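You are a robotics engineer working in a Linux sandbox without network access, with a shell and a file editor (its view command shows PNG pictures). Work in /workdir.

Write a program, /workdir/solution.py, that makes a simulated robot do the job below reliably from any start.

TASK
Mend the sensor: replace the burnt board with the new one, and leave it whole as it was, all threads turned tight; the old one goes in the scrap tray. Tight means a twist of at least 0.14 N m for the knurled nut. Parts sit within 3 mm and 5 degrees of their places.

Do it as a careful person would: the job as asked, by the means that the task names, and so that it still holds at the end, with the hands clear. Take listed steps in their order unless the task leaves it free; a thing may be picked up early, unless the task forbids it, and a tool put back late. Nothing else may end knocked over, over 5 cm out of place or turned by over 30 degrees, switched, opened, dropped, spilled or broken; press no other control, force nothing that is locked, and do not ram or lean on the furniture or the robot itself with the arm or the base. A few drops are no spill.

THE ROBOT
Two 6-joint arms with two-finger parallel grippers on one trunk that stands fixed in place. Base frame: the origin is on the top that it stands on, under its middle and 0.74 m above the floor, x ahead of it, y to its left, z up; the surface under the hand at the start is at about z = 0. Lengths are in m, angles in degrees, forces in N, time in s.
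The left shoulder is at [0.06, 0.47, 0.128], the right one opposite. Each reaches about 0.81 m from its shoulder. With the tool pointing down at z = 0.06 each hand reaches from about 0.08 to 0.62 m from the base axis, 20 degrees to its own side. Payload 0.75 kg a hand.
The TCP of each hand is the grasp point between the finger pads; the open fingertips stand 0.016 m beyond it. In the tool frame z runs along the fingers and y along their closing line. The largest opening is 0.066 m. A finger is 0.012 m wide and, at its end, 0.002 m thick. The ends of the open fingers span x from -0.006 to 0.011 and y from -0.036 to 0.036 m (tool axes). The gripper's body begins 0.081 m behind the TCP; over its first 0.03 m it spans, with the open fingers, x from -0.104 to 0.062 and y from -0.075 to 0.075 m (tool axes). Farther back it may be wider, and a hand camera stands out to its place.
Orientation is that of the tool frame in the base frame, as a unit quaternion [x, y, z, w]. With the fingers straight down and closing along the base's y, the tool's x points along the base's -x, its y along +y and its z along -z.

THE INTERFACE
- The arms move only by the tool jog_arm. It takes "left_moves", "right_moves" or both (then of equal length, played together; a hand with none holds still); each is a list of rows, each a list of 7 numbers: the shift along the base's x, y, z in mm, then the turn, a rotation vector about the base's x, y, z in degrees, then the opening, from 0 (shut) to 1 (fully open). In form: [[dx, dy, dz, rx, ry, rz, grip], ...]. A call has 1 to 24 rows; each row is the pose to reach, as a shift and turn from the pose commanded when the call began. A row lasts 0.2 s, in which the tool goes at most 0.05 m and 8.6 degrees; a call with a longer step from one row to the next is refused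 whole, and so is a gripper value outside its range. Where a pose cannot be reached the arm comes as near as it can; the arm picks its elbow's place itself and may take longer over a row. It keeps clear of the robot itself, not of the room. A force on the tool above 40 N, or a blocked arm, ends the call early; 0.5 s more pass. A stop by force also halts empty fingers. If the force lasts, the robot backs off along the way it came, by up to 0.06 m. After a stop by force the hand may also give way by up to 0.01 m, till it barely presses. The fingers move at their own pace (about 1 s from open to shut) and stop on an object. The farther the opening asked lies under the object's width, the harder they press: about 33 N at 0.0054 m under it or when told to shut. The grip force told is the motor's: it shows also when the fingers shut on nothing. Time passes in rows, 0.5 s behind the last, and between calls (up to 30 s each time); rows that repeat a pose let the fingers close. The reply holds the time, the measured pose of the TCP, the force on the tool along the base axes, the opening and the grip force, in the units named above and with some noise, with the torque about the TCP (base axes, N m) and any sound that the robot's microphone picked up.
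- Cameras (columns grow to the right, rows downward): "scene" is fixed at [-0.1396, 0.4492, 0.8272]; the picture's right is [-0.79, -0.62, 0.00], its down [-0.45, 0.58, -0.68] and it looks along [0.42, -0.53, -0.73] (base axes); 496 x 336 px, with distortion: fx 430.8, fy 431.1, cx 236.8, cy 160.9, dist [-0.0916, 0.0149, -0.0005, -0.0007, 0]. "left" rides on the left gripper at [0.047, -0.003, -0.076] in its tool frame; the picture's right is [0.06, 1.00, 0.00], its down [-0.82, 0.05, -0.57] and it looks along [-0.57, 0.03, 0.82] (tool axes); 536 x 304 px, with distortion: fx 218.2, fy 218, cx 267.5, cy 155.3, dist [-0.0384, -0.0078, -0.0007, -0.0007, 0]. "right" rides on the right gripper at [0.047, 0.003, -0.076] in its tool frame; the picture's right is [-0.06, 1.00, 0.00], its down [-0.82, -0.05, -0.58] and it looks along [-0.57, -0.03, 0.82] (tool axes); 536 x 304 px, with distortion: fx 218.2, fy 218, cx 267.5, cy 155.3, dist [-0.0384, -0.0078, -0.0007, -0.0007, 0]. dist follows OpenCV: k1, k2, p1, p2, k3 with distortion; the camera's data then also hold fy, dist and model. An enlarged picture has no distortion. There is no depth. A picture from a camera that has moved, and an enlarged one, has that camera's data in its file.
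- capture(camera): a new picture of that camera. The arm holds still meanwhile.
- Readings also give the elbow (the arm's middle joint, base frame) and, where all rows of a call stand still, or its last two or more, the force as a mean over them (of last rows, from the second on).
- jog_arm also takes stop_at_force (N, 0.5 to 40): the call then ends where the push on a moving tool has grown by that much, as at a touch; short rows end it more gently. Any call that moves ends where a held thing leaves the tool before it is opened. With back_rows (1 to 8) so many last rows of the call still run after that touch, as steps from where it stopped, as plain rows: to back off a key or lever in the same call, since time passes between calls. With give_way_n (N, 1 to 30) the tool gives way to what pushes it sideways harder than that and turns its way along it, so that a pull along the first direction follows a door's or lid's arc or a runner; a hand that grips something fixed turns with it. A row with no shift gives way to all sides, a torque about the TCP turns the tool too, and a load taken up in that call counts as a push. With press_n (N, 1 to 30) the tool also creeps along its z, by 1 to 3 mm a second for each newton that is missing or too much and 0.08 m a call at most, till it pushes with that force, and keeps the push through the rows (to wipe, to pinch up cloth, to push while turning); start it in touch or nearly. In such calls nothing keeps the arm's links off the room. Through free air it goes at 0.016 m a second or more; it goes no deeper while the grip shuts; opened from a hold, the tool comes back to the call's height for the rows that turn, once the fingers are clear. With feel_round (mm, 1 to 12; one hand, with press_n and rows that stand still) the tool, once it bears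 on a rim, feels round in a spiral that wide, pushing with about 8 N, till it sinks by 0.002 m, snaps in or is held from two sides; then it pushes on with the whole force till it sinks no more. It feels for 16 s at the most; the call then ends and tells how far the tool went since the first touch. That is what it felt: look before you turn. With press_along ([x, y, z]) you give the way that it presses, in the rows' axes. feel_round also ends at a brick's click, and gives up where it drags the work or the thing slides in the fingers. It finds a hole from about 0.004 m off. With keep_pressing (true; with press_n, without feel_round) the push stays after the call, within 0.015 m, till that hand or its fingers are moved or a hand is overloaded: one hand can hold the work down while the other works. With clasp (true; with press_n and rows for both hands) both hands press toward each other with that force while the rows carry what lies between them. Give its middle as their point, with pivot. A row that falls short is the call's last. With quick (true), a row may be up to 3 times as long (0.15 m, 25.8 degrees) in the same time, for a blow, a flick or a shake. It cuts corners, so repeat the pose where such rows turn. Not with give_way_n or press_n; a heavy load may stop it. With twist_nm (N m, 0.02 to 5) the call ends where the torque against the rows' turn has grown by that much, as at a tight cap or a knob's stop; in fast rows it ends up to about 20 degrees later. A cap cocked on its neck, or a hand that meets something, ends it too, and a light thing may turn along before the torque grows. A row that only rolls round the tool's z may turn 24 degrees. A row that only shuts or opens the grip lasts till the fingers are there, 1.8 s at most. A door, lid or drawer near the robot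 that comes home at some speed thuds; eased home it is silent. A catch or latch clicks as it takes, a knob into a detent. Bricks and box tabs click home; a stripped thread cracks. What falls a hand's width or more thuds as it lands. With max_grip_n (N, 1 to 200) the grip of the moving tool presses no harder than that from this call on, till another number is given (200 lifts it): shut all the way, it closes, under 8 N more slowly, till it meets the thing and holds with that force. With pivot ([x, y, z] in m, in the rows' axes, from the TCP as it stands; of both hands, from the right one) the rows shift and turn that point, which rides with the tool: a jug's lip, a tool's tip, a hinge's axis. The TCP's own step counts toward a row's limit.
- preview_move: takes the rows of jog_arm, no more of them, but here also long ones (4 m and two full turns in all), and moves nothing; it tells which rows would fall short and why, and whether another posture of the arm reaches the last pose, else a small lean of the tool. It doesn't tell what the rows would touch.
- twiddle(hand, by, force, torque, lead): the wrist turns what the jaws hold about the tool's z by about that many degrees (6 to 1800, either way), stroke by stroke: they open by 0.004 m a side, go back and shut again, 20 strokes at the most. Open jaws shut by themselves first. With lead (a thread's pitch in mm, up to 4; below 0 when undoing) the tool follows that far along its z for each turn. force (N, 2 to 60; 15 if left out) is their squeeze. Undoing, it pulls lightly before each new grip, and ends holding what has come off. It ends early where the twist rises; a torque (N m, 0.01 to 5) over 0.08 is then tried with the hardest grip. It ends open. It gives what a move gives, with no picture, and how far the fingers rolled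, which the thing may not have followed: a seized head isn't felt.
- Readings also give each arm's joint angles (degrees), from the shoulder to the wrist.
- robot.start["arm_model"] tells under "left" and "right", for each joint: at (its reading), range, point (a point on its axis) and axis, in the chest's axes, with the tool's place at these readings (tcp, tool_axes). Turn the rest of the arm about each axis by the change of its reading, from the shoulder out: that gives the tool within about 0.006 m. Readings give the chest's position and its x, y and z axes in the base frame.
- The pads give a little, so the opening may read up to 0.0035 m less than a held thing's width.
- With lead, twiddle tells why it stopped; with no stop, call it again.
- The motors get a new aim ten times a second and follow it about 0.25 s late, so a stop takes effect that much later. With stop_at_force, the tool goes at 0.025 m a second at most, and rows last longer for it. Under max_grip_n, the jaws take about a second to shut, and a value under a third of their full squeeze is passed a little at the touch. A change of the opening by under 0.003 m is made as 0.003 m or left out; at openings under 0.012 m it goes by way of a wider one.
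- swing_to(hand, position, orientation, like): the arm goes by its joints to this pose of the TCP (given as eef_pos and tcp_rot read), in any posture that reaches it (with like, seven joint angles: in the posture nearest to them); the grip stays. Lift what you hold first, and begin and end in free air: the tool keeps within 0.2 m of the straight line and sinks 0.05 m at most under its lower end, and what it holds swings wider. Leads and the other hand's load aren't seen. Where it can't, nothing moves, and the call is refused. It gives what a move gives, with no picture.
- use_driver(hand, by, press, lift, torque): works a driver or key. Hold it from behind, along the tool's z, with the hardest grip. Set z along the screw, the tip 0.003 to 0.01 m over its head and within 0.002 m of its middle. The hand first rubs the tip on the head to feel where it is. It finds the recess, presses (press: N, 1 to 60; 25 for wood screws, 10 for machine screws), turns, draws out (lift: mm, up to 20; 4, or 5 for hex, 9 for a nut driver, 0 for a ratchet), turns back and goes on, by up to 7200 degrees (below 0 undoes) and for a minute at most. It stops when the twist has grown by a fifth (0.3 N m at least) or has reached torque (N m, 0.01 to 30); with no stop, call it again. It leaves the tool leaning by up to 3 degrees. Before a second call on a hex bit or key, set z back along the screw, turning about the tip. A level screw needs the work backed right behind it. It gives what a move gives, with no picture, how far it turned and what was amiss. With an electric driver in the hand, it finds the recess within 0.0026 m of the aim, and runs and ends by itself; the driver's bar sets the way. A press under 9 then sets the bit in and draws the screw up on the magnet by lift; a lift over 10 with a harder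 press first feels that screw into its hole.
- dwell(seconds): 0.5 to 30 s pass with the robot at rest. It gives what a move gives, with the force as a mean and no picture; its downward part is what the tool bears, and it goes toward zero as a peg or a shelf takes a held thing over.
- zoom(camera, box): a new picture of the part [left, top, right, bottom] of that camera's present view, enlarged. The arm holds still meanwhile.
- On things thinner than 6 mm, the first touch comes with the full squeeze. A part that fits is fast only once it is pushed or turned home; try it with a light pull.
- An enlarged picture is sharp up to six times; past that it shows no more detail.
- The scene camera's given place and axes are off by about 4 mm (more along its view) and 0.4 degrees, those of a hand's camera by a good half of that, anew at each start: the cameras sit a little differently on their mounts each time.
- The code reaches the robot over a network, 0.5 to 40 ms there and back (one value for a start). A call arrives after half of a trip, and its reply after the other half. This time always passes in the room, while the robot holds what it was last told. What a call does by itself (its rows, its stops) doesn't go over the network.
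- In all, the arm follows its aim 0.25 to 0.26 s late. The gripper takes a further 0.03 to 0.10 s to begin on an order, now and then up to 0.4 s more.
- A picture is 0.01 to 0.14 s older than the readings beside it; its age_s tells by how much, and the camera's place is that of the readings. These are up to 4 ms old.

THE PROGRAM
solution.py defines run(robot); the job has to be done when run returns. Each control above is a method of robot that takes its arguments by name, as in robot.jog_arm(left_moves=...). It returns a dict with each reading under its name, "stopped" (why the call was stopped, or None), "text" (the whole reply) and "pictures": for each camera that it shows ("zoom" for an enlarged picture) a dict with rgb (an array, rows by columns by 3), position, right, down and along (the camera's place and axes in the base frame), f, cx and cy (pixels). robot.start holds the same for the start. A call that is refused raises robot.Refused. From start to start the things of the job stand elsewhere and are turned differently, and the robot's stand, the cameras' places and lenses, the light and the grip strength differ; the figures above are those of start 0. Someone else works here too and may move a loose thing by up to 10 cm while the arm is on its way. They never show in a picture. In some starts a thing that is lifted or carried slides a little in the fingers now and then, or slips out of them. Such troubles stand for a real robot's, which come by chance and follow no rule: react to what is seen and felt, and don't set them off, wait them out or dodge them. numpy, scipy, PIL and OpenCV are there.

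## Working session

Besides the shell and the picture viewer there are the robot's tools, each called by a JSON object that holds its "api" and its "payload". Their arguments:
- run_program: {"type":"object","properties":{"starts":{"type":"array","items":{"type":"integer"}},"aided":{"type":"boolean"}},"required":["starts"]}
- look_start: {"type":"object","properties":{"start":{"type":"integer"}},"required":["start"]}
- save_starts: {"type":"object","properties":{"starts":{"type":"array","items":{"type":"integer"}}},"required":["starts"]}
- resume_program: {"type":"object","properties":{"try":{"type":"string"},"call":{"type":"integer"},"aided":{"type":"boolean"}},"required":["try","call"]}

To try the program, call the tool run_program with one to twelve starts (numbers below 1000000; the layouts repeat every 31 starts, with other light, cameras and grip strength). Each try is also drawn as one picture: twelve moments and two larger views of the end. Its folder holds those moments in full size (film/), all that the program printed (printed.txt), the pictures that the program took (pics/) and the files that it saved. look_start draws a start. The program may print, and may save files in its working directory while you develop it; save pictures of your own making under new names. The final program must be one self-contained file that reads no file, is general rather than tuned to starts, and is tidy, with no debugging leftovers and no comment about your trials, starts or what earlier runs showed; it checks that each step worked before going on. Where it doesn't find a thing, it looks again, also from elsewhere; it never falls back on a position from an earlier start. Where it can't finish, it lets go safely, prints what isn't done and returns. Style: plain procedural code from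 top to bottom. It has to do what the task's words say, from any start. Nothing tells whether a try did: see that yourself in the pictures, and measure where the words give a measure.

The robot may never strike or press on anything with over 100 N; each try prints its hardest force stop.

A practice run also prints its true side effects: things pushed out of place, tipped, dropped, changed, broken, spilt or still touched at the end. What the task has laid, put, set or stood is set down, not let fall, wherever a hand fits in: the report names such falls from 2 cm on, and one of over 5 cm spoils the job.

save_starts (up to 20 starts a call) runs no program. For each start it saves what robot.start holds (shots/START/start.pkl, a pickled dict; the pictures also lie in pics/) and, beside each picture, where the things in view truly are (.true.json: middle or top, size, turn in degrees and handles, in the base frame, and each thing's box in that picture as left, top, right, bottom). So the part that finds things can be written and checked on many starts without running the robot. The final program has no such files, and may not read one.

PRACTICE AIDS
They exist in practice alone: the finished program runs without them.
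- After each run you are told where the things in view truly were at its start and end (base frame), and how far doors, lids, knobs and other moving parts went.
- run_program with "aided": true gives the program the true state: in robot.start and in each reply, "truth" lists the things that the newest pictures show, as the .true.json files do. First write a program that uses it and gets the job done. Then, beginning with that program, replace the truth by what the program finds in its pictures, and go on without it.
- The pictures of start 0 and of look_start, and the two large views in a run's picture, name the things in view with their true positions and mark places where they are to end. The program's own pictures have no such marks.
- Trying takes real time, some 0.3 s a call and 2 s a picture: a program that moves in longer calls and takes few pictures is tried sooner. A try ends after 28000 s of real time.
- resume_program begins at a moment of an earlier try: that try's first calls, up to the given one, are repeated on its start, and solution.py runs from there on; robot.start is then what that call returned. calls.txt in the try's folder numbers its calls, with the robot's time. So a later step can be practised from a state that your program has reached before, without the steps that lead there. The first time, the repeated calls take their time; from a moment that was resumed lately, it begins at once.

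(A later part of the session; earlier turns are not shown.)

```bash
cd /workdir && cat src/60_job.py src/90_run.py
```

```text
# ---------------------------------------------------------------- handling

GRIP = 30.0  # N
TRUNK_FOOT = 62.0  # its radius
GRIPS = [(22, 0, 0), (9, 0, 0), (11, 22, 60), (11, -22, -60)]  # spare opening; place along a plate; turn about a nut
PAD = 2.0  # the middle of the finger pads on the tool's x
LEAN = 38.0  # of the hand when it turns a nut over
NUT_OPENING = 32.0
NUT_LEVEL = 74.5  # the fingertips' height when they turn a nut: on its side, but above the gel
STROKE = 165.0  # the wrist rolls between minus and plus this
TIGHT = 0.28  # N m as read, which leaves the required 0.14 a margin for the wrist's friction


def come_down(arm, goal, opening):
    """Lowers the open fingers round a thing."""
    travel(arm, goal @ flat(0, 0, -22), opening)
    settle(arm, goal @ flat(0, 0, -18), 1.5, 4, 1.5, 4)
    blocked = go(arm, goal, 7, free=False) or gap(goal, tool(arm))[2] > 4.5 and arm["force"][2] > 9
    if not blocked:
        settle(arm, goal, 1.0, 1.0, 1.2, 5)
    if blocked or gap(goal, tool(arm))[2] > 3.5:
        raise Trouble("the fingers met something on their way down")
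    relax(arm)


def shut_on(arm, name):
    set_fingers(arm, 0, max_grip_n=GRIP)
    if not -4 < arm["width"] - 2 * KINDS[name]["half"][1] < 2:
        raise Trouble("the fingers did not get the %s" % name)


def hold(job, arm, name, P, form):
    """Notes that the thing at P is now in the fingers, which centre it."""
    grasp = inv(tool(arm)) @ P
    grasp[1, 3] = 0
    arm["held"] = dict(name=name, width=arm["width"], grasp=grasp, form=form)
    job["on"].pop(name, None)
    job.update(fallen=None, misses=0)


def tipped(job, name):
    """By how much a nut was last seen to have fallen over."""
    return job["form"].get(name, NUT).get("tipped", 0)


def grips_on(job, arm, name, P, anywhere=False):
    """The tool's pose and opening for each of the GRIPS that leaves the fingers room."""
    thing, grips = KINDS[name], []
    for spare, along, turn in GRIPS:
        if name in NUTS and tipped(job, name) != 90:
            goal = hand_at(P @ flat(0, 0, 0, yaw_of(radial(arm, P)) - yaw_of(P) + turn), -PAD, 0, thing["depth"])
        else:
            goal = hand_at(facing(arm, P), (0 if name in NUTS else along) - PAD, 0, thing["depth"])
        opening = min(OPENING, 2 * thing["half"][1] + spare)
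        if off_trunk(goal) and (anywhere or room_for_fingers(job, goal, opening, name)):
            grips.append((goal, opening))
    return grips


def draw_clear(job, arm, name, P):
    """With both fingertips on a plate that lies too close to something, slides it to where it can be gripped."""
    for shift in ((0, 25), (0, -25), (35, 0), (-35, 0), (30, 25), (30, -25), (-30, 25), (-30, -25)):
        there = P @ flat(*shift)
        if fits_in(job, name, there) and grips_on(job, arm, name, there):
            goal = hand_at(facing(arm, P @ flat(0, 0, 0, 90)), -PAD, 0, KINDS[name]["top"])
            come_down(arm, raised(goal, 2), 55)
            go(arm, raised(goal, -3), 2, free=False)
            go(arm, raised(there @ inv(P) @ goal, -3), 3, free=False)
            go(arm, raised(tool(arm), 30), 10, free=False)
            job["places"][name] = there
            return
    raise Trouble("there is no room for the fingers beside the %s" % name)


def pick(job, arm, name, P):
    """Takes the thing up from P; after a miss, with another grip. Tells whether it is held.
    What lies under the trunk's foot is drawn out first, and what comes up askew is put back."""
    grips, level = grips_on(job, arm, name, P, name in job["on"]), lies_flat(job, name, P)
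    job["misses"] += 1
    if not grips and level and name not in NUTS and job["misses"] % 3:
        draw_clear(job, arm, name, P)
        return False
    grips = grips or grips_on(job, arm, name, P, True)[-3:]
    if not grips:
        raise Trouble("the %s lies too close to the trunk" % name)
    goal, opening = grips[(job["misses"] - 1) % len(grips)]
    come_down(arm, goal, opening)
    shut_on(arm, name)
    turn = 0 if tipped(job, name) == 90 else yaw_of(goal) - yaw_of(P)
    hold(job, arm, name, P @ flat(0, 0, 0, turn), job["form"][name] if name in NUTS else KINDS[name])
    low = tool(arm)
    under = TRUNK_FOOT - box_distance(*inv(P)[:2, 3], *KINDS[name]["half"])
    if under > 0:
        low[:2, 3] += (1.3 * under + 4) * P[:2, 3] / norm(P[:2, 3])
        go(arm, raised(low, 2), 4, free=False)
    go(arm, raised(low, 15 if level else max(15, STUD_TOP + 6 - P[2, 3])), 6, free=False)
    if level and name not in NUTS:
        go(arm, within_reach(arm, raised(low, CLEAR)))
        if measure_grasp(arm) and tilt_of(DOWN @ arm["held"]["grasp"]) > 12:
            go(arm, low, 4, free=False)
            let_go(job, arm)
            return False
    return True


def measure_grasp(arm):
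    """Sees how the thing sits in the fingers. Tells whether that could be made out."""
    held = arm["held"]
    thing, guess = held["form"], tool(arm) @ held["grasp"]
    picture = dict(take(arm, corners(guess, thing, 6)), of_held=True)
    for spread in ((1.5, 0.7, 1.5, 1.5, 2.5, 1.5), (5, 1, 4, 2, 10, 2), (5, 1, 5, 2, 20, 2)):
        found = fit(picture, guess, thing, spread)
        if found["score"] > (0.35 if held["name"] in NUTS else 0.55):
            held["grasp"] = inv(tool(arm)) @ found["pose"]
            return True
    return False


def load_to(arm, P):
    """The tool's pose that brings the held thing to P."""
    return P @ inv(arm["held"]["grasp"])


def let_go(job, arm):
    held, arm["held"] = arm["held"], None
    job["places"][held["name"]] = levelled(tool(arm) @ held["grasp"])
    relax(arm)
    set_fingers(arm, min(OPENING, arm["width"] + 10))
    go(arm, raised(tool(arm), 30), 10)


def set_down(job, arm, P):
    """Lowers the held thing till it stands at P, and lets go."""
    travel(arm, load_to(arm, raised(P, 40)))
    measure_grasp(arm)
    go(arm, load_to(arm, raised(P, 12)), 12)
    stopped = go(arm, load_to(arm, raised(P, -1.5)), 4, free=False)
    if stopped or gap(load_to(arm, P), tool(arm))[2] > 5:
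        job["bare"] &= norm(GRID[..., :2] - P[:2, 3], axis=-1) > 40
        raise Trouble("the %s met something where it was to be set down" % arm["held"]["name"])
    let_go(job, arm)


def put_on_studs(job, arm):
    """Threads the held part onto both studs, or the held nut onto its stud, and sets it down there."""
    name = arm["held"]["name"]
    glance(job, arm, "sensor")
    seat = seat_of(job, name)
    seat = levelled(pose(seat[:3, 3] - job["places"]["sensor"][:3, 3]) @ facing(arm, job["places"]["sensor"]))
    clear = STUD_TOP - KINDS[name]["seat"]
    for dx, dy in ((0, 0), (0, 0), (1.2, 0), (-1.2, 0), (0, 1.2), (0, -1.2)):
        aim = seat @ flat(dx, dy)
        travel(arm, load_to(arm, raised(aim, clear + 14)))
        if not measure_grasp(arm):
            raise Trouble("it can't be seen how the %s sits in the fingers" % name)
        entry = load_to(arm, raised(aim, clear))
        go(arm, swung_up(arm, entry, 5), 5)
        settle(arm, swung_up(arm, entry, 4), 0.6, 1.5, 1.2, 8)
        swing_down(arm, entry[2, 3] - 7)
        measure_grasp(arm)
        now = tool(arm) @ arm["held"]["grasp"]
        if gap(aim, now)[2] < clear - 3 and tilt_of(now) < 6:
            go(arm, load_to(arm, raised(aim, -5)), 5, free=False)
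            if abs(gap(load_to(arm, aim), tool(arm))[2]) < 4.3:
                job["doubt"] = name
                return let_go(job, arm)
        go(arm, raised(tool(arm), gap(tool(arm), entry)[2] + 10), 5, free=False)
    raise Trouble("the %s does not go onto the studs" % name)


# ---------------------------------------------------------------- the nuts

def turn_over(job, arm, name, P):
    """Gives a nut that has fallen over a quarter turn toward upright: in the open, a leaning hand rolls it half round."""
    chart(job, overview(job, arm))
    spot = free_spot(job, [arm], name, roomy=True) @ flat(-45, 0)
    pick(job, arm, name, P)
    set_down(job, arm, spot)
    form = job["form"][name]
    for _ in range(2):
        middle = spot @ flat(0, 0, form["middle"])
        goal = hand_at(middle @ pose(turn=(0, LEAN, 0)), -PAD, 0, -2)
        go(arm, goal @ flat(0, 0, -30), opening=42)
        found = fit(take(arm, corners(spot, form, 12)), spot, form, (3, 3, 2, 1.5, 1.5, 1))
        if found["score"] < 0.5:
            raise Trouble("the %s is not where it was set down" % name)
        spot = flat(*stood(found)[:3, 3], yaw_of(spot))
    come_down(arm, goal, 42)
    shut_on(arm, name)
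    middle = inv(tool(arm)) @ middle
    go(arm, raised(tool(arm), 50), 10)
    roll(arm, -np.copysign(180, wrist(arm)), 0)
    for above in (10, 0):
        go(arm, raised(tool(arm), spot[2, 3] + 9 + above - (tool(arm) @ middle)[2, 3]), 4 + above, free=above > 0)
    relax(arm)
    set_fingers(arm, NUT_OPENING)
    go(arm, raised(tool(arm), CLEAR), 15)


def at_nut(job, arm, name, angle):
    """The tool's pose for turning the nut, with the wrist at this roll."""
    level = NUT_LEVEL + np.clip(job["on"][name] - NUT_SEAT, 0, NUT_LOOSE - NUT_SEAT) / 2
    return with_wrist(arm, hand_at(job["places"]["sensor"], KINDS[name]["x"], 0, level), angle)


def grip_nut(job, arm, name, angle):
    """Rolls the wrist to this angle, clear of the gel, then centres on the nut as it is seen and grips it."""
    goal = at_nut(job, arm, name, angle)
    afar = norm(gap(tool(arm), goal)[:3]) > 9
    if not afar:
        set_fingers(arm, NUT_OPENING)
    travel(arm, with_wrist(arm, raised(goal, 22 if afar else 12), wrist(arm)), NUT_OPENING)
    roll(arm, angle - wrist(arm), NUT_OPENING)
    if afar:
        watch_nut(job, arm, name)
        come_down(arm, at_nut(job, arm, name, angle), NUT_OPENING)
    else:
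        go(arm, goal, 6)
    for allowed in (1.1, 1.1, 1.6, 2.5):
        watch_nut(job, arm, name)
        goal = at_nut(job, arm, name, angle)
        settle(arm, goal, 0.8, 1.3, 1.3, 8)
        shut_on(arm, name)
        if norm(gap(tool(arm), goal)[:2]) < allowed:
            return
        relax(arm)
        set_fingers(arm, NUT_OPENING)
    raise Trouble("the fingers do not come to the middle of the %s" % name)


def pull_off(job, arm, name):
    """Pulls lightly on the gripped nut. If it rises and the sensor stays, takes it off; else gives way again."""
    before, seat, height = tool(arm), seat_of(job, name), job["on"][name]
    hold(job, arm, name, before @ DOWN @ flat(0, 0, seat[2, 3] - height + NUT_LOOSE - before[2, 3]), NUT)
    for aim in (9, 12):
        if gap(before, tool(arm))[2] < 6:
            go(arm, raised(before, aim), 4, free=False)
    found = view_stud(job, arm, name, 4)[1]
    risen = gap(seat, found["pose"] @ flat(KINDS[name]["x"], 0, height))[2]
    if found["score"] > 0.5 and risen < min(3.5, gap(before, tool(arm))[2] - 3):
        go(arm, raised(before, 22), 5, free=False)
        return True
    arm["held"], job["on"][name] = None, height
    go(arm, before, 4, free=False)
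    relax(arm)
    return False


def unscrew(job, arm, name):
    """Turns the nut back, stroke by stroke, till it comes off its stud."""
    job["tightened"].discard(name)
    for _ in range(14):
        grip_nut(job, arm, name, -STROKE)
        bear_down(arm, 1)
        if roll(arm, 2 * STROKE, 0):
            raise Trouble("the hand was stopped in turning the %s" % name)
        relax(arm)
        job["on"][name] += STROKE / 180
        if job["on"][name] > NUT_LOOSE and pull_off(job, arm, name):
            return
    raise Trouble("the %s does not come off" % name)


def twist(arm):
    return abs(arm["reply"][arm["side"] + "_torque"][2])


def seated(job, arm, name):
    """Tells whether the nut is down on the bezel, by where lines of sight from two sides cross."""
    lines, way = [], -np.copysign(1, wrist(arm))
    for turn in (0, 180, -120, 60):
        if len(lines) < 2:
            roll(arm, way * turn, NUT_OPENING)
            lines += filter(None, [watch_nut(job, arm, name)])
    if len(lines) < 2:
        return False
    (eye, sight), (other_eye, other_sight) = lines
    share = np.linalg.lstsq(np.c_[sight, -other_sight], other_eye - eye, rcond=None)[0][0]
    job["on"][name] = eye[2] + share * sight[2] - NUT["top"]
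    return job["on"][name] < NUT_SEAT + 3


def twist_home(arm):
    """Turns on by small steps. Tells whether the twist has reached TIGHT with the nut still fully in the fingers."""
    bear_down(arm, 5)
    for _ in range(12):
        if wrist(arm) < -STROKE - 2 or roll(arm, -4, 0) or arm["width"] < 2 * NUT["half"][1] - 4.5:
            return False
        if twist(arm) >= TIGHT:
            return True
    return False


def tighten(job, name):
    """Turns the nut down till it proves tight in two grips running, and sees that it then sits on the bezel."""
    arm = arm_for(job, "sensor")
    if job["seen by"].get("sensor") != arm["side"]:
        locate(job, arm, "sensor")
    for _ in range(16):
        grip_nut(job, arm, name, STROKE)
        was_tight = name in job["tightened"]
        job["tightened"].discard(name)
        if not was_tight:
            bear_down(arm, 5)
        if was_tight or roll(arm, -2 * STROKE, 0, 23 if job["on"][name] > NUT_SEAT + 3 else 12, twist_nm=0.1):
            if twist_home(arm):
                job["tightened"].add(name)
        relax(arm)
        job["on"][name] = max(job["on"][name] - (STROKE - wrist(arm)) / 360, NUT_SEAT)
        if was_tight and name in job["tightened"]:
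            set_fingers(arm, NUT_OPENING)
            go(arm, raised(tool(arm), 14), 7)
            if seated(job, arm, name):
                job["seen by"].pop("sensor")  # the twist may have turned it
                return True
            break
    raise Trouble("the %s is not down and tight" % name)


# ---------------------------------------------------------------- the job

def lies_in(job, name, goal):
    P = job["places"][name]
    return lies_flat(job, name, P) and not tipped(job, name) and goal == ("scrap tray" if in_tray(job, P) else "table")


def advance(job, name, goal):
    """Carries the thing one stage toward the goal: table, sensor or scrap tray. True once it is seen to be there."""
    if job["doubt"]:
        locate(job, arm_for(job, "sensor"), "sensor")
    source = "sensor" if name in job["on"] else name
    if job["fallen"] != name:
        if source == goal:
            return True
        if source == name and lies_in(job, name, goal):
            locate(job, arm_for(job, name), name, close=False)
            return lies_in(job, name, goal)
    arm = arm_for(job, source, goal)
    direct = goal != "table" and reaches(arm, job["places"][goal])
    if direct and job["seen by"].get(goal) != arm["side"]:
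        locate(job, arm, goal)
    P = locate(job, arm, source)
    if source == name and tipped(job, name):
        turn_over(job, arm, name, P)
        return False
    if not direct:
        chart(job, overview(job, arm))
        spot = free_spot(job, [arm] + [other for other in job["arms"] if other is not arm and goal != "table"], name)
    if source == "sensor" and name in NUTS:
        unscrew(job, arm, name)
    elif not pick(job, arm, name, seat_of(job, name) if source == "sensor" else P):
        return False
    if not direct:
        set_down(job, arm, spot)
    elif goal == "sensor":
        put_on_studs(job, arm)
    else:
        glance(job, arm, goal)
        set_down(job, arm, raised(facing(arm, job["places"][goal]), TRAY_FLOOR))
    return False


def free_hand(job):
    """Sets down whatever the working hand holds, opens it and lifts it clear."""
    arm = job["arm"]
    relax(arm)
    if arm["held"]:
        name = arm["held"]["name"]
        go(arm, within_reach(arm, raised(tool(arm), max(5, CLEAR + TIP - tool(arm)[2, 3]))), 6, free=False)
        set_down(job, arm, free_spot(job, [arm], name))
    elif tool(arm)[2, 3] < CLEAR + TIP:
        set_fingers(arm, min(OPENING, arm["width"] + 10))
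        go(arm, within_reach(arm, raised(tool(arm), CLEAR + TIP - tool(arm)[2, 3])), 10)


def persist(job, step, name, *details):
    """Repeats a step on a thing till it tells that it is done; after a mishap it starts from what is seen."""
    for mishaps in range(7):
        try:
            if mishaps:
                free_hand(job)
            for _ in range(8):
                if step(job, name, *details):
                    return
            raise Trouble("the %s does not get there" % name)
        except (Trouble, job["robot"].Refused) as trouble:
            print("Trying again:", trouble)
            job["seen by"].clear()
            job["fallen"] = name if isinstance(trouble, Slip) else None
            if name in PARTS:
                if isinstance(trouble, Slip) or name not in job["places"]:
                    job["places"][name] = levelled(tool(job["arm"]) @ DOWN, 0)
                if reaches(job["arm"], job["places"]["sensor"]):
                    job["on"].pop(name, None)
                    job["doubt"] = name
    raise Trouble("too many mishaps with the %s" % name)


def get_bearings(job, name):
    """Finds the named thing, the new board and the tray, and maps the bare table round the first."""
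    wanted = (name, "new board", "scrap tray")
    survey(job, wanted)
    for thing in wanted:
        if thing not in job["places"]:
            raise Trouble("the %s is not to be seen" % thing)
    map_table(job, arm_for(job, name), *job["places"][name][:2, 3])
    return True


def fasten(job, name):
    """Brings the nut onto its stud, if it is not there, and turns it tight."""
    return advance(job, name, "sensor") and tighten(job, name)


def new_job(robot):
    arms = [new_arm(robot, side) for side in ("left", "right")]
    return {
        "robot": robot,
        "arms": arms,
        "arm": arms[0],  # the one at work
        "on": {name: KINDS[name]["seat"] for name in ["burnt board"] + COVER} | dict.fromkeys(NUTS, NUT_SEAT),
        "doubt": None,  # a part of which it is not known whether it is on the sensor
        "tightened": set(NUTS),
        "places": {},  # where each thing was last seen or put
        "form": {},  # how it looked then
        "seen by": {},  # and to which arm
        "bare": np.zeros(GRID.shape[:2], bool),  # the cells of GRID with nothing on them
        "fallen": None,  # a part that has slipped and is not yet taken up again
        "misses": 0,  # grips that have failed in a row
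    }


def mend(job):
    persist(job, get_bearings, "sensor")
    for name in NUTS + COVER[::-1]:
        persist(job, advance, name, "table")
    persist(job, advance, "burnt board", "scrap tray")
    for name in ["new board"] + COVER:
        persist(job, advance, name, "sensor")
    for name in NUTS:
        persist(job, fasten, name)
    persist(job, fasten, NUTS[0])  # tightening the second nut may have eased the first


def not_done(job):
    """What the job still lacks, by what was last seen and felt."""
    lacks = ["the %s is not on the sensor" % name for name in ["new board"] + COVER + NUTS if name not in job["on"]]
    lacks += ["the %s is not tight" % name for name in NUTS if name in job["on"] and name not in job["tightened"]]
    if not ("burnt board" in job["places"] and "burnt board" not in job["on"] and lies_in(job, "burnt board", "scrap tray")):
        lacks.append("the burnt board is not in the scrap tray")
    return lacks


def clear_hands(job):
    for _ in range(3):
        try:
            free_hand(job)
            for arm in job["arms"]:
                rest(arm)
            return
        except (Trouble, job["robot"].Refused) as trouble:
            print("In clearing the hands:", trouble)


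def run(robot):
    job = new_job(robot)
    try:
        mend(job)
        print("The sensor is mended, both nuts are tight and the burnt board is in the scrap tray.")
    except Exception as trouble:
        print("Stopped: %s. Not done: %s." % (trouble, "; ".join(not_done(job)) or "the last check of the nuts"))
    clear_hands(job)
```

```bash
cd /workdir && for r in 036 037 040 042; do for d in runs/${r}_start*; do grep -B4 "pulled" $d/log.txt | grep -v "^--" | awk -v d=$d '/roll/{next} {print d, $0}' ; done; done | grep -B2 "pulled" | grep -v "^--" | sed 's/runs\///; s/_start/ /; s/Tz.*//' | awk '{printf "%s |", $0; if ($0 ~ /pulled/) print ""}' | sed -E 's/\[[0-9 ]+\]//g; s/ +/ /g; s/\| ?0[0-9]{2} [0-9]+/|/g' | cut -c1-190
```

```text
036 1 rec 0.89 n239 (-0.5 -0.6 -0.1 -0.5 0.7 0.1) tilt 0.8 | go z100 (0.5 -0.3 -0.8 -0.1 -0.1 -0.1) F(0.9 -0.7 -4.4) | pulled True |
036 1 rec 0.88 n241 (1.2 -1.1 1.1 -0.5 -1.2 0.3) tilt 1.3 | go z100 (0.4 -1.2 -2.6 -0.0 -0.0 -0.0) F(0.2 -1.3 -4.5) | pulled True |
036 10 rec 0.90 n266 (-2.0 -0.3 2.3 0.4 -0.6 -0.4) tilt 0.7 | go z77 (1.0 -0.3 0.3 -0.1 0.0 -0.0) F(2.5 7.3 -0.2) | pulled False |
036 10 rec 0.90 n271 (-1.9 0.6 -0.3 0.4 1.1 0.2) tilt 1.2 | go z100 (0.2 1.2 0.0 0.0 -0.1 -0.1) F(0.1 1.8 -4.5) | pulled True |
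036 10 rec 0.90 n294 (-0.4 0.6 -0.2 0.4 -0.1 -0.1) tilt 0.4 | go z101 (0.0 0.1 -1.1 -0.1 -0.1 0.1) F(0.5 1.2 -4.4) | pulled True |
036 15 rec 0.89 n280 (-0.1 -0.0 0.2 0.2 0.1 0.1) tilt 0.3 | go z100 (-0.5 1.1 -2.2 0.3 0.3 -0.3) F(2.7 -3.0 -3.3) | pulled True |
036 15 rec 0.76 n281 (-4.7 0.2 10.1 0.5 1.4 -0.5) tilt 1.5 | go z76 (0.0 -4.7 5.4 -0.9 -0.5 0.3) F(10.6 -20.8 1.4) | pulled False |
036 15 rec 0.90 n269 (2.1 0.1 1.3 -0.0 -1.5 -0.0) tilt 1.5 | go z101 (0.7 -1.5 1.5 -0.2 -0.1 -0.2) F(-1.0 1.3 -3.8) | pulled True |
036 18 rec 0.86 n281 (-2.0 -0.8 3.6 -0.2 -1.2 -0.7) tilt 1.2 | go z76 (1.5 -0.0 0.2 0.0 0.1 -0.4) F(2.7 8.8 0.0) | pulled False |
036 18 rec 0.87 n253 (-2.1 0.0 0.4 -0.1 1.3 0.3) tilt 1.3 | go z100 (-0.6 0.8 -4.3 -0.4 0.4 0.3) F(0.4 0.2 -5.4) | pulled True |
036 18 rec 0.89 n274 (-0.3 -0.1 -0.1 -0.2 0.0 0.0) tilt 0.2 | go z99 (-0.2 0.6 -2.2 -0.6 0.3 -0.1) F(0.2 1.0 -4.8) | pulled True |
036 19 rec 0.81 n365 (-0.3 -1.4 -0.0 -1.0 0.1 0.1) tilt 1.0 | go z101 (0.1 -0.1 1.0 -0.2 -0.2 0.0) F(0.8 0.0 -5.0) | pulled True |
036 19 rec 0.89 n259 (0.8 -2.8 3.2 -0.8 -1.1 -0.2) tilt 1.4 | go z99 (0.8 -0.5 -1.0 -0.0 -0.3 0.3) F(0.1 -0.7 -4.9) | pulled True |
036 21 rec 0.82 n398 (-0.1 -1.1 0.5 -1.0 -0.1 0.1) tilt 1.0 | go z99 (0.5 -0.1 -1.9 0.1 0.0 0.3) F(0.5 -0.1 -5.5) | pulled True |
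036 21 rec 0.85 n277 (0.4 -1.7 0.0 -1.4 0.1 -0.0) tilt 1.4 | go z103 (0.4 0.2 -0.5 0.2 0.0 0.1) F(0.2 -0.7 -4.1) | pulled True |
036 24 rec 0.84 n267 (-1.1 -1.3 1.3 -0.9 0.9 -0.1) tilt 1.3 | go z101 (0.7 -0.4 1.2 -0.2 -0.1 0.3) F(1.3 -1.6 -4.5) | pulled True |
036 24 rec 0.83 n263 (1.2 -1.2 -0.7 -1.2 -0.8 -0.3) tilt 1.5 | go z101 (-0.1 0.2 -2.0 0.4 0.2 -0.2) F(-0.7 -1.4 -5.4) | pulled True |
036 27 rec 0.83 n266 (-2.1 0.6 2.8 0.3 -1.5 0.2) tilt 1.5 | go z77 (0.1 0.3 0.5 0.1 -0.0 0.0) F(2.9 9.2 -1.8) | pulled False |
036 27 rec 0.85 n277 (-1.1 0.7 0.5 0.2 0.9 0.2) tilt 0.9 | go z99 (-0.1 0.0 -3.6 -0.3 0.2 0.0) F(0.2 2.5 -4.8) | pulled True |
036 27 rec 0.88 n206 (0.9 -2.2 1.5 -2.1 -0.3 0.1) tilt 2.1 | go z103 (0.2 0.8 0.0 -0.1 0.0 -0.0) F(0.3 1.9 -4.9) | pulled True |
036 28 rec 0.87 n234 (0.3 0.4 -0.6 0.1 0.1 -0.2) tilt 0.1 | go z100 (0.3 -0.3 0.3 0.1 -0.0 0.3) F(0.5 0.6 -4.9) | pulled True |
036 28 rec 0.88 n265 (1.1 0.9 5.1 0.6 1.1 -0.8) tilt 1.2 | go z76 (-1.7 -0.2 0.2 0.4 0.1 -0.2) F(2.1 -2.9 10.9) | pulled False |
036 28 rec 0.91 n261 (1.0 -0.4 1.7 -0.1 -0.9 -0.0) tilt 0.9 | go z98 (0.3 -0.6 -1.4 0.6 -0.0 0.2) F(0.5 0.5 -5.8) | pulled True |
036 30 rec 0.90 n272 (-0.4 -0.6 0.7 -0.3 0.6 -0.4) tilt 0.6 | go z99 (-1.1 1.2 0.4 -0.0 0.1 -0.0) F(0.4 -1.3 -4.9) | pulled True |
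036 30 rec 0.87 n353 (0.2 -0.6 -0.1 -0.5 0.1 -0.1) tilt 0.5 | go z101 (-0.7 -0.5 -4.2 -0.5 0.3 -0.0) F(-0.1 1.3 -4.7) | pulled True |
036 7 rec 0.89 n222 (-0.5 -0.2 -0.5 -0.2 0.4 -0.1) tilt 0.5 | go z100 (0.2 -0.1 -2.4 0.5 0.3 -0.2) F(1.0 -2.1 -4.2) | pulled True |
036 7 rec 0.88 n268 (-0.7 1.2 3.2 0.3 2.6 -0.8) tilt 2.6 | go z76 (-0.5 -1.4 2.0 -0.2 -0.1 -0.1) F(5.1 -9.8 -2.7) | pulled False |
036 7 rec 0.80 n291 (-2.3 1.7 6.0 1.3 1.1 -1.1) tilt 1.7 | go z77 (-3.8 -4.6 0.6 -0.7 -0.3 -0.6) F(9.1 -18.5 1.6) | pulled False |
036 7 rec 0.89 n263 (0.9 -0.2 2.1 0.4 -1.0 0.1) tilt 1.0 | go z99 (2.0 -3.9 3.8 -1.1 -0.7 -0.1) F(-4.5 8.9 -2.4) | pulled True |
036 8 rec 0.86 n280 (-0.6 -0.6 5.2 -0.1 -2.5 -0.7) tilt 2.5 | go z77 (2.5 0.3 0.5 0.0 0.1 -0.3) F(2.0 9.5 8.0) | pulled False |
036 8 rec 0.87 n263 (-1.5 0.4 1.2 -0.2 1.2 0.2) tilt 1.2 | go z99 (-0.8 -2.1 -6.3 -1.0 0.2 0.1) F(-0.1 1.0 -4.6) | pulled True |
036 8 rec 0.90 n299 (-0.0 0.4 0.2 -0.1 -0.2 -0.2) tilt 0.2 | go z100 (-0.0 1.0 -3.4 -0.5 0.1 -0.3) F(0.3 1.1 -4.2) | pulled True |
037 310 rec 0.85 n310 (-0.5 -0.9 0.0 -0.6 0.1 0.1) tilt 0.6 | go z101 (0.6 -0.4 -1.2 0.3 0.0 -0.0) F(0.7 -1.1 -6.0) | pulled True |
037 310 rec 0.84 n267 (0.5 -3.0 2.8 -1.9 -1.1 -0.3) tilt 2.2 | go z99 (0.7 -0.1 -2.2 0.3 0.1 -0.0) F(0.7 -1.3 -4.6) | pulled True |
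037 312 rec 0.85 n240 (-2.7 -1.3 4.5 -0.2 -0.4 -0.6) tilt 0.4 | go z75 (0.7 -1.1 0.1 -0.8 0.1 0.0) F(0.3 1.6 9.7) | pulled False |
037 312 rec 0.85 n272 (-2.2 -0.6 0.4 0.0 1.3 -0.3) tilt 1.3 | go z100 (-0.0 -1.0 1.9 0.0 -0.1 0.0) F(-0.7 0.8 -4.9) | pulled True |
037 312 rec 0.89 n296 (-0.1 -0.1 -0.7 0.2 0.0 -0.2) tilt 0.2 | go z99 (-0.9 1.4 -0.0 0.4 0.2 0.3) F(-0.5 1.0 -5.7) | pulled True |
037 313 rec 0.87 n319 (-0.3 -0.2 0.7 -0.3 -0.0 0.0) tilt 0.3 | go z100 (0.0 -0.5 -2.2 0.1 0.1 -0.0) F(0.6 -3.1 -3.0) | pulled True |
037 313 rec 0.87 n265 (1.5 0.3 0.1 0.4 -1.2 0.1) tilt 1.3 | go z99 (0.0 -0.0 -1.9 0.5 0.2 0.0) F(0.5 -1.2 -5.2) | pulled True |
037 314 rec 0.81 n280 (-1.9 -0.0 6.8 -0.2 -1.4 -1.4) tilt 1.5 | go z79 (4.1 0.7 0.6 0.2 -0.1 -0.4) F(2.0 2.7 -0.4) | pulled False |
037 314 rec 0.87 n277 (-2.0 -0.2 0.5 -0.1 1.2 -0.2) tilt 1.2 | go z100 (0.1 0.2 -1.9 -0.1 0.0 -0.1) F(0.8 3.4 -4.8) | pulled True |
037 314 rec 0.93 n306 (0.1 -0.1 0.7 -0.1 0.0 -0.2) tilt 0.1 | go z100 (0.1 2.0 -0.4 -0.2 0.1 0.2) F(0.8 1.2 -5.1) | pulled True |
037 315 rec 0.89 n248 (-2.0 0.1 2.1 0.0 2.0 0.1) tilt 2.0 | go z99 (0.5 0.6 0.3 -0.2 -0.1 -0.0) F(1.2 1.9 -5.4) | pulled True |
037 315 rec 0.90 n262 (-0.5 0.1 -0.1 -0.1 0.1 0.1) tilt 0.1 | go z99 (0.4 0.5 0.4 0.4 -0.1 0.1) F(0.4 0.3 -5.0) | pulled True |
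037 319 rec 0.82 n377 (-0.6 -0.7 -0.0 -0.5 0.1 0.2) tilt 0.5 | go z99 (-0.1 -0.3 1.6 0.2 -0.2 -0.1) F(0.1 -0.5 -5.3) | pulled True |
037 319 rec 0.77 n255 (0.8 -1.4 2.4 -0.0 -0.7 -0.0) tilt 0.7 | go z100 (-0.1 -0.2 -0.4 0.1 0.0 -0.0) F(0.6 0.5 -6.1) | pulled True |
037 323 rec 0.90 n230 (-0.8 -0.1 0.5 0.0 1.1 0.3) tilt 1.1 | go z99 (1.0 1.3 -1.0 -0.0 0.1 0.0) F(0.2 1.2 -4.6) | pulled True |
037 323 rec 0.86 n381 (-0.3 0.5 1.2 0.6 0.1 0.0) tilt 0.6 | go z102 (0.0 0.1 -0.8 -0.7 0.6 0.0) F(0.8 0.9 -3.9) | pulled True |
037 326 rec 0.83 n399 (0.4 -0.8 -0.0 -0.8 -0.2 -0.0) tilt 0.8 | go z102 (-1.4 0.2 -0.7 -0.3 -0.3 0.1) F(0.3 -1.0 -3.7) | pulled True |
037 326 rec 0.88 n268 (1.6 -1.0 1.6 -0.1 -1.2 -0.1) tilt 1.3 | go z101 (-0.5 -1.0 1.3 -0.1 0.0 -0.0) F(0.1 -0.2 -4.3) | pulled True |
037 327 rec 0.89 n375 (0.2 0.0 0.2 0.1 -0.4 -0.0) tilt 0.4 | go z99 (0.3 -0.9 0.7 -0.0 -0.0 0.0) F(1.1 -1.0 -5.1) | pulled True |
037 327 rec 0.87 n278 (0.3 -0.5 0.4 -0.2 0.1 0.1) tilt 0.2 | go z99 (0.2 -0.5 -0.0 -0.4 -0.1 0.0) F(1.0 -0.6 -4.8) | pulled True |
037 332 rec 0.84 n268 (-0.3 -0.1 0.0 0.1 0.5 -0.2) tilt 0.5 | go z99 (0.1 -0.6 -3.2 -0.4 0.2 -0.1) F(0.7 1.2 -5.2) | pulled True |
037 332 rec 0.88 n272 (0.4 -0.9 0.4 -0.5 -0.2 -0.3) tilt 0.5 | go z99 (0.9 0.1 -0.9 -0.1 -0.2 -0.2) F(0.0 0.0 -5.9) | pulled True |
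037 336 rec 0.88 n293 (-2.1 -0.3 0.8 -0.4 1.4 0.0) tilt 1.5 | go z99 (-1.3 0.8 -0.1 -0.2 0.0 0.1) F(0.2 0.8 -5.0) | pulled True |
037 336 rec 0.90 n222 (-0.4 -0.5 -0.4 -0.2 0.2 -0.2) tilt 0.3 | go z100 (1.3 3.1 0.6 0.4 -0.1 0.0) F(0.1 0.1 -4.8) | pulled True |
037 339 rec 0.88 n212 (-0.6 -0.1 -0.2 -0.2 0.7 0.1) tilt 0.8 | go z100 (0.5 -0.6 -2.2 0.1 -0.0 0.3) F(1.1 -1.4 -4.8) | pulled True |
037 339 rec 0.89 n273 (0.4 -0.4 0.4 -0.1 -0.4 -0.0) tilt 0.4 | go z100 (0.2 -1.1 -1.0 -0.2 -0.1 0.2) F(0.9 -1.6 -4.6) | pulled True |
040 332 rec 0.86 n254 (-0.1 -0.4 0.9 0.0 0.7 -0.0) tilt 0.7 | go z100 (0.3 0.5 -1.9 -0.1 -0.1 0.0) F(0.0 1.0 -5.1) | pulled True |
040 332 rec 0.87 n272 (0.6 -0.8 0.2 -0.5 -0.1 -0.3) tilt 0.5 | go z98 (0.1 -0.3 -1.1 -0.2 0.1 -0.0) F(-0.3 0.9 -5.2) | pulled True |
040 626 rec 0.86 n312 (-1.9 0.3 -0.2 -0.0 1.2 0.0) tilt 1.2 | go z100 (0.7 0.2 -4.0 -0.6 -0.2 0.1) F(-0.2 0.0 -5.5) | pulled True |
040 626 rec 0.90 n216 (-0.3 -0.2 -0.7 -0.2 -0.0 -0.1) tilt 0.2 | go z103 (-0.2 -0.2 -1.7 -0.4 0.1 -0.1) F(0.2 0.4 -5.4) | pulled True |
040 628 rec 0.84 n289 (-0.4 -0.3 4.7 -0.0 -0.2 -0.8) tilt 0.2 | go z79 (2.1 0.4 1.3 0.2 -0.0 -0.2) F(2.5 11.1 -1.4) | pulled False |
040 628 rec 0.88 n279 (-1.1 0.4 0.6 0.0 0.8 -0.0) tilt 0.8 | go z99 (-0.0 0.6 -3.3 -0.1 0.1 0.0) F(1.4 4.4 -3.4) | pulled True |
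040 628 rec 0.89 n279 (0.1 0.4 -0.5 0.2 -0.3 -0.2) tilt 0.3 | go z102 (-0.3 -0.6 -2.4 -0.9 0.1 0.1) F(-0.1 0.0 -4.3) | pulled True |
040 630 rec 0.86 n285 (-0.6 -1.4 5.2 -0.6 -0.2 -0.8) tilt 0.6 | go z79 (2.2 -1.6 0.3 -0.3 0.1 0.1) F(2.2 6.3 0.3) | pulled False |
040 630 rec 0.89 n274 (-2.1 0.0 0.2 -0.1 1.4 0.1) tilt 1.4 | go z101 (0.4 1.1 -0.1 0.1 -0.1 -0.1) F(0.4 1.1 -4.8) | pulled True |
040 630 rec 0.90 n254 (-0.4 -0.3 -0.2 -0.1 0.1 -0.1) tilt 0.1 | go z99 (0.5 0.3 0.6 0.2 -0.2 0.1) F(0.1 1.5 -4.7) | pulled True |
040 631 rec 0.86 n259 (0.6 -0.5 6.2 -0.5 -0.6 0.3) tilt 0.8 | go z77 (0.2 0.1 0.4 -0.0 -0.1 0.0) F(1.9 9.0 -3.8) | pulled False |
040 631 rec 0.89 n254 (-0.7 -0.1 1.1 -0.2 0.9 0.2) tilt 1.0 | go z100 (-0.2 0.2 -3.4 -0.3 0.2 -0.1) F(0.0 2.6 -5.1) | pulled True |
040 631 rec 0.92 n255 (0.7 -0.3 0.1 -0.2 -0.5 -0.1) tilt 0.5 | go z99 (-0.3 0.7 -2.2 -0.3 0.0 -0.0) F(0.4 1.5 -4.9) | pulled True |
040 632 rec 0.85 n303 (-0.5 -0.5 0.3 -0.4 0.2 0.0) tilt 0.5 | go z101 (-0.3 -0.3 -0.5 -0.1 -0.0 -0.0) F(0.3 0.0 -6.0) | pulled True |
040 632 rec 0.85 n255 (0.9 -2.8 2.6 -1.8 -1.1 -0.3) tilt 2.1 | go z100 (-0.2 0.2 -1.8 0.4 0.2 -0.1) F(0.1 -1.4 -5.3) | pulled True |
040 634 rec 0.82 n300 (-2.2 -0.4 2.3 -0.3 -0.3 -0.2) tilt 0.4 | go z76 (0.3 -0.3 0.4 -0.0 -0.2 -0.1) F(1.5 11.6 0.3) | pulled False |
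040 634 rec 0.88 n277 (-1.3 0.3 1.5 0.3 1.2 0.0) tilt 1.2 | go z99 (-0.4 -0.3 -1.2 -0.1 0.0 0.1) F(1.0 1.5 -6.5) | pulled True |
040 634 rec 0.91 n290 (0.5 0.2 0.6 -0.1 -0.2 0.1) tilt 0.2 | go z101 (-0.3 -0.5 -1.2 -0.1 0.1 0.0) F(0.3 0.7 -4.7) | pulled True |
040 640 rec 0.89 n298 (-0.5 -0.3 -0.1 -0.5 0.5 -0.0) tilt 0.7 | go z101 (-0.3 0.2 -0.9 -0.2 -0.0 0.1) F(0.9 -0.8 -4.5) | pulled True |
040 640 rec 0.90 n266 (1.0 -0.6 0.5 -0.4 -0.8 -0.0) tilt 0.9 | go z100 (-0.4 0.3 -3.4 0.2 0.1 0.0) F(2.2 -1.2 -5.5) | pulled True |
040 641 rec 0.85 n416 (0.8 -0.3 -0.8 -0.0 -0.7 -0.1) tilt 0.7 | go z100 (0.6 -0.9 -2.3 -0.1 -0.2 0.1) F(0.7 -0.3 -5.4) | pulled True |
040 641 rec 0.84 n291 (1.7 -1.7 0.5 -1.2 -0.7 -0.1) tilt 1.4 | go z101 (-0.3 0.8 -1.5 0.2 0.1 -0.0) F(0.5 -0.7 -5.6) | pulled True |
040 643 rec 0.85 n302 (-0.3 -2.6 1.3 -2.1 0.4 0.0) tilt 2.2 | go z99 (2.2 -1.7 -0.2 -0.2 -0.4 0.1) F(-0.2 -0.8 -6.0) | pulled True |
040 643 rec 0.92 n255 (-0.1 1.4 3.4 0.4 2.6 0.0) tilt 2.6 | go z77 (-4.1 -3.1 0.8 -0.1 -0.2 -0.7) F(4.2 -8.3 5.2) | pulled False |
040 643 rec 0.91 n258 (1.1 -3.1 2.7 -1.7 -1.2 -0.4) tilt 2.1 | go z99 (-0.0 0.1 0.5 0.1 -0.0 -0.3) F(-6.8 11.5 -4.4) | pulled True |
040 645 rec 0.84 n221 (-2.9 -0.1 3.6 -0.1 0.1 -0.2) tilt 0.1 | go z75 (0.4 -0.6 0.7 -0.1 -0.1 -0.1) F(1.7 5.9 -1.1) | pulled False |
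040 645 rec 0.89 n239 (-2.4 0.1 0.1 0.1 1.6 0.3) tilt 1.6 | go z99 (0.1 0.1 -1.3 -0.3 0.1 0.1) F(-0.3 0.8 -5.2) | pulled True |
040 645 rec 0.93 n255 (-0.4 -0.2 -0.1 -0.2 0.2 -0.1) tilt 0.3 | go z100 (0.2 -1.0 -1.8 -0.4 0.0 -0.0) F(0.1 0.4 -5.3) | pulled True |
040 649 rec 0.90 n287 (-0.0 0.0 -0.3 -0.1 0.4 -0.1) tilt 0.4 | go z100 (0.7 -1.6 -1.9 0.3 0.0 -0.0) F(1.5 -2.5 -3.7) | pulled True |
040 649 rec 0.93 n252 (1.8 0.1 1.0 0.0 -1.2 0.0) tilt 1.2 | go z101 (0.2 -0.7 -3.8 0.2 0.0 0.1) F(-0.3 -3.0 -5.4) | pulled True |
042 626 rec 0.86 n324 (-1.8 0.1 -0.1 -0.1 1.1 0.1) tilt 1.1 | go z100 (0.2 1.4 -2.5 -0.4 0.1 -0.0) F(0.7 0.5 -4.8) | pulled True |
042 626 rec 0.91 n210 (-0.1 -0.4 -0.1 -0.3 -0.1 -0.0) tilt 0.3 | go z101 (-0.3 -0.5 -1.9 -0.6 -0.0 0.1) F(0.8 0.1 -5.2) | pulled True |
042 930 rec 0.85 n353 (-0.3 -1.7 0.6 -1.1 -0.0 0.1) tilt 1.1 | go z101 (1.4 -2.1 0.5 -0.7 -0.3 0.3) F(0.2 -0.9 -5.7) | pulled True |
042 930 rec 0.87 n255 (2.0 -3.2 3.1 -1.6 -1.9 -2.0) tilt 2.5 | go z100 (-0.1 -0.9 -2.3 0.3 -0.0 -0.0) F(-0.2 -0.9 -5.4) | pulled True |
042 932 rec 0.88 n251 (-0.3 -0.6 3.3 -0.1 -2.3 -0.3) tilt 2.3 | go z76 (0.4 0.1 0.7 -0.0 -0.2 -0.1) F(2.4 6.2 -4.5) | pulled False |
042 932 rec 0.90 n248 (-1.9 0.1 0.3 0.2 1.4 0.2) tilt 1.4 | go z98 (0.5 1.4 0.7 0.2 -0.0 -0.1) F(-0.7 1.2 -6.2) | pulled True |
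042 932 rec 0.91 n299 (-0.3 -0.0 -0.5 0.2 0.1 -0.2) tilt 0.2 | go z101 (-0.0 -0.0 1.0 0.0 -0.0 -0.2) F(0.4 2.4 -5.5) | pulled True |
042 933 rec 0.84 n275 (-1.1 -3.1 1.0 -2.2 0.9 0.1) tilt 2.4 | go z100 (-0.5 -0.3 -2.2 0.2 0.1 -0.1) F(0.6 -0.2 -5.2) | pulled True |
042 933 rec 0.83 n256 (0.6 -3.4 1.5 -2.1 -0.9 -0.4) tilt 2.3 | go z101 (-0.7 1.3 -5.2 0.4 0.0 0.2) F(0.0 -1.8 -5.2) | pulled True |
042 935 rec 0.86 n257 (-1.7 0.3 -0.4 0.1 1.2 0.2) tilt 1.2 | go z100 (0.3 0.0 -2.5 -0.4 0.2 -0.1) F(0.8 0.0 -5.6) | pulled True |
042 935 rec 0.91 n253 (-0.5 -0.0 -0.2 -0.0 0.0 -0.0) tilt 0.0 | go z101 (-0.4 -1.5 -2.2 -0.4 0.1 0.0) F(0.1 0.7 -5.0) | pulled True |
042 937 rec 0.90 n229 (0.6 -0.7 -0.5 -0.4 -0.5 -0.2) tilt 0.6 | go z100 (1.5 -2.6 0.3 -0.1 -0.1 -0.1) F(1.5 -1.6 -3.9) | pulled True |
042 937 rec 0.76 n256 (0.8 0.2 5.1 -0.1 1.4 -1.5) tilt 1.4 | go z78 (-3.5 -3.7 0.8 -0.4 -0.3 -0.5) F(6.7 -13.7 4.9) | pulled False |
042 937 rec 0.87 n261 (3.5 2.0 1.2 -0.5 1.4 -1.4) tilt 1.4 | go z104 (-1.4 4.3 -11.7 1.7 0.7 -0.2) F(-7.8 15.5 -12.0) | pulled True |
042 939 rec 0.80 n385 (-0.6 -0.9 0.1 -0.7 -0.0 -0.1) tilt 0.7 | go z100 (-0.1 0.2 0.2 -0.1 -0.0 -0.1) F(-0.6 -0.8 -4.5) | pulled True |
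042 939 rec 0.80 n266 (0.8 -1.2 1.1 -0.3 -0.7 -0.4) tilt 0.7 | go z98 (0.0 -0.2 0.5 0.2 -0.2 -0.0) F(1.2 0.3 -4.8) | pulled True |
042 942 rec 0.86 n335 (-0.4 -0.8 0.2 -0.6 0.1 -0.0) tilt 0.6 | go z100 (-0.4 -0.3 0.2 0.1 0.1 -0.0) F(0.0 -1.3 -5.4) | pulled True |
042 942 rec 0.87 n249 (1.2 -2.0 1.9 -1.0 -1.2 0.0) tilt 1.5 | go z98 (0.3 -1.6 -0.6 0.0 -0.1 0.0) F(1.5 -2.3 -4.3) | pulled True |
042 946 rec 0.84 n360 (-0.1 -1.9 0.9 -1.1 0.3 -0.1) tilt 1.1 | go z101 (-0.2 0.8 -0.0 0.2 0.0 0.0) F(0.3 -0.6 -4.5) | pulled True |
042 946 rec 0.89 n267 (0.9 -3.3 2.9 -1.8 -1.0 -0.3) tilt 2.0 | go z100 (-0.8 0.9 -1.1 0.5 -0.1 0.0) F(0.2 -1.1 -4.3) | pulled True |
042 949 rec 0.80 n367 (-0.6 -1.2 0.5 -0.6 0.2 -0.1) tilt 0.6 | go z101 (0.5 -0.7 0.7 -0.3 -0.1 -0.2) F(0.5 -0.6 -5.3) | pulled True |
042 949 rec 0.80 n285 (0.9 -2.7 2.2 -1.6 -0.9 -0.1) tilt 1.8 | go z99 (-0.5 0.3 -0.6 -0.0 -0.0 0.1) F(-0.3 -2.2 -4.7) | pulled True |
042 954 rec 0.87 n277 (-0.6 -2.0 0.9 -1.3 0.7 0.1) tilt 1.4 | go z99 (-0.0 -0.0 -2.1 0.6 0.2 0.1) F(0.6 -0.6 -4.9) | pulled True |
042 954 rec 0.84 n268 (2.0 0.1 0.1 0.6 -1.1 0.0) tilt 1.2 | go z101 (0.4 0.2 -2.5 0.7 0.1 0.2) F(0.3 -0.4 -5.8) | pulled True |
042 957 rec 0.85 n282 (-1.9 0.2 3.9 0.2 -1.2 0.1) tilt 1.3 | go z78 (-0.2 0.2 0.4 -0.1 -0.1 0.2) F(3.6 10.3 1.1) | pulled False |
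042 957 rec 0.86 n273 (-1.9 0.0 0.9 0.1 1.2 0.0) tilt 1.2 | go z100 (-0.2 -0.5 -3.4 -0.6 0.2 0.0) F(0.2 1.9 -4.6) | pulled True |
042 957 rec 0.90 n204 (0.6 -2.7 1.7 -2.2 -0.3 0.0) tilt 2.2 | go z101 (-0.1 -0.1 -2.2 -0.2 0.2 -0.0) F(1.5 0.9 -4.6) | pulled True |
```

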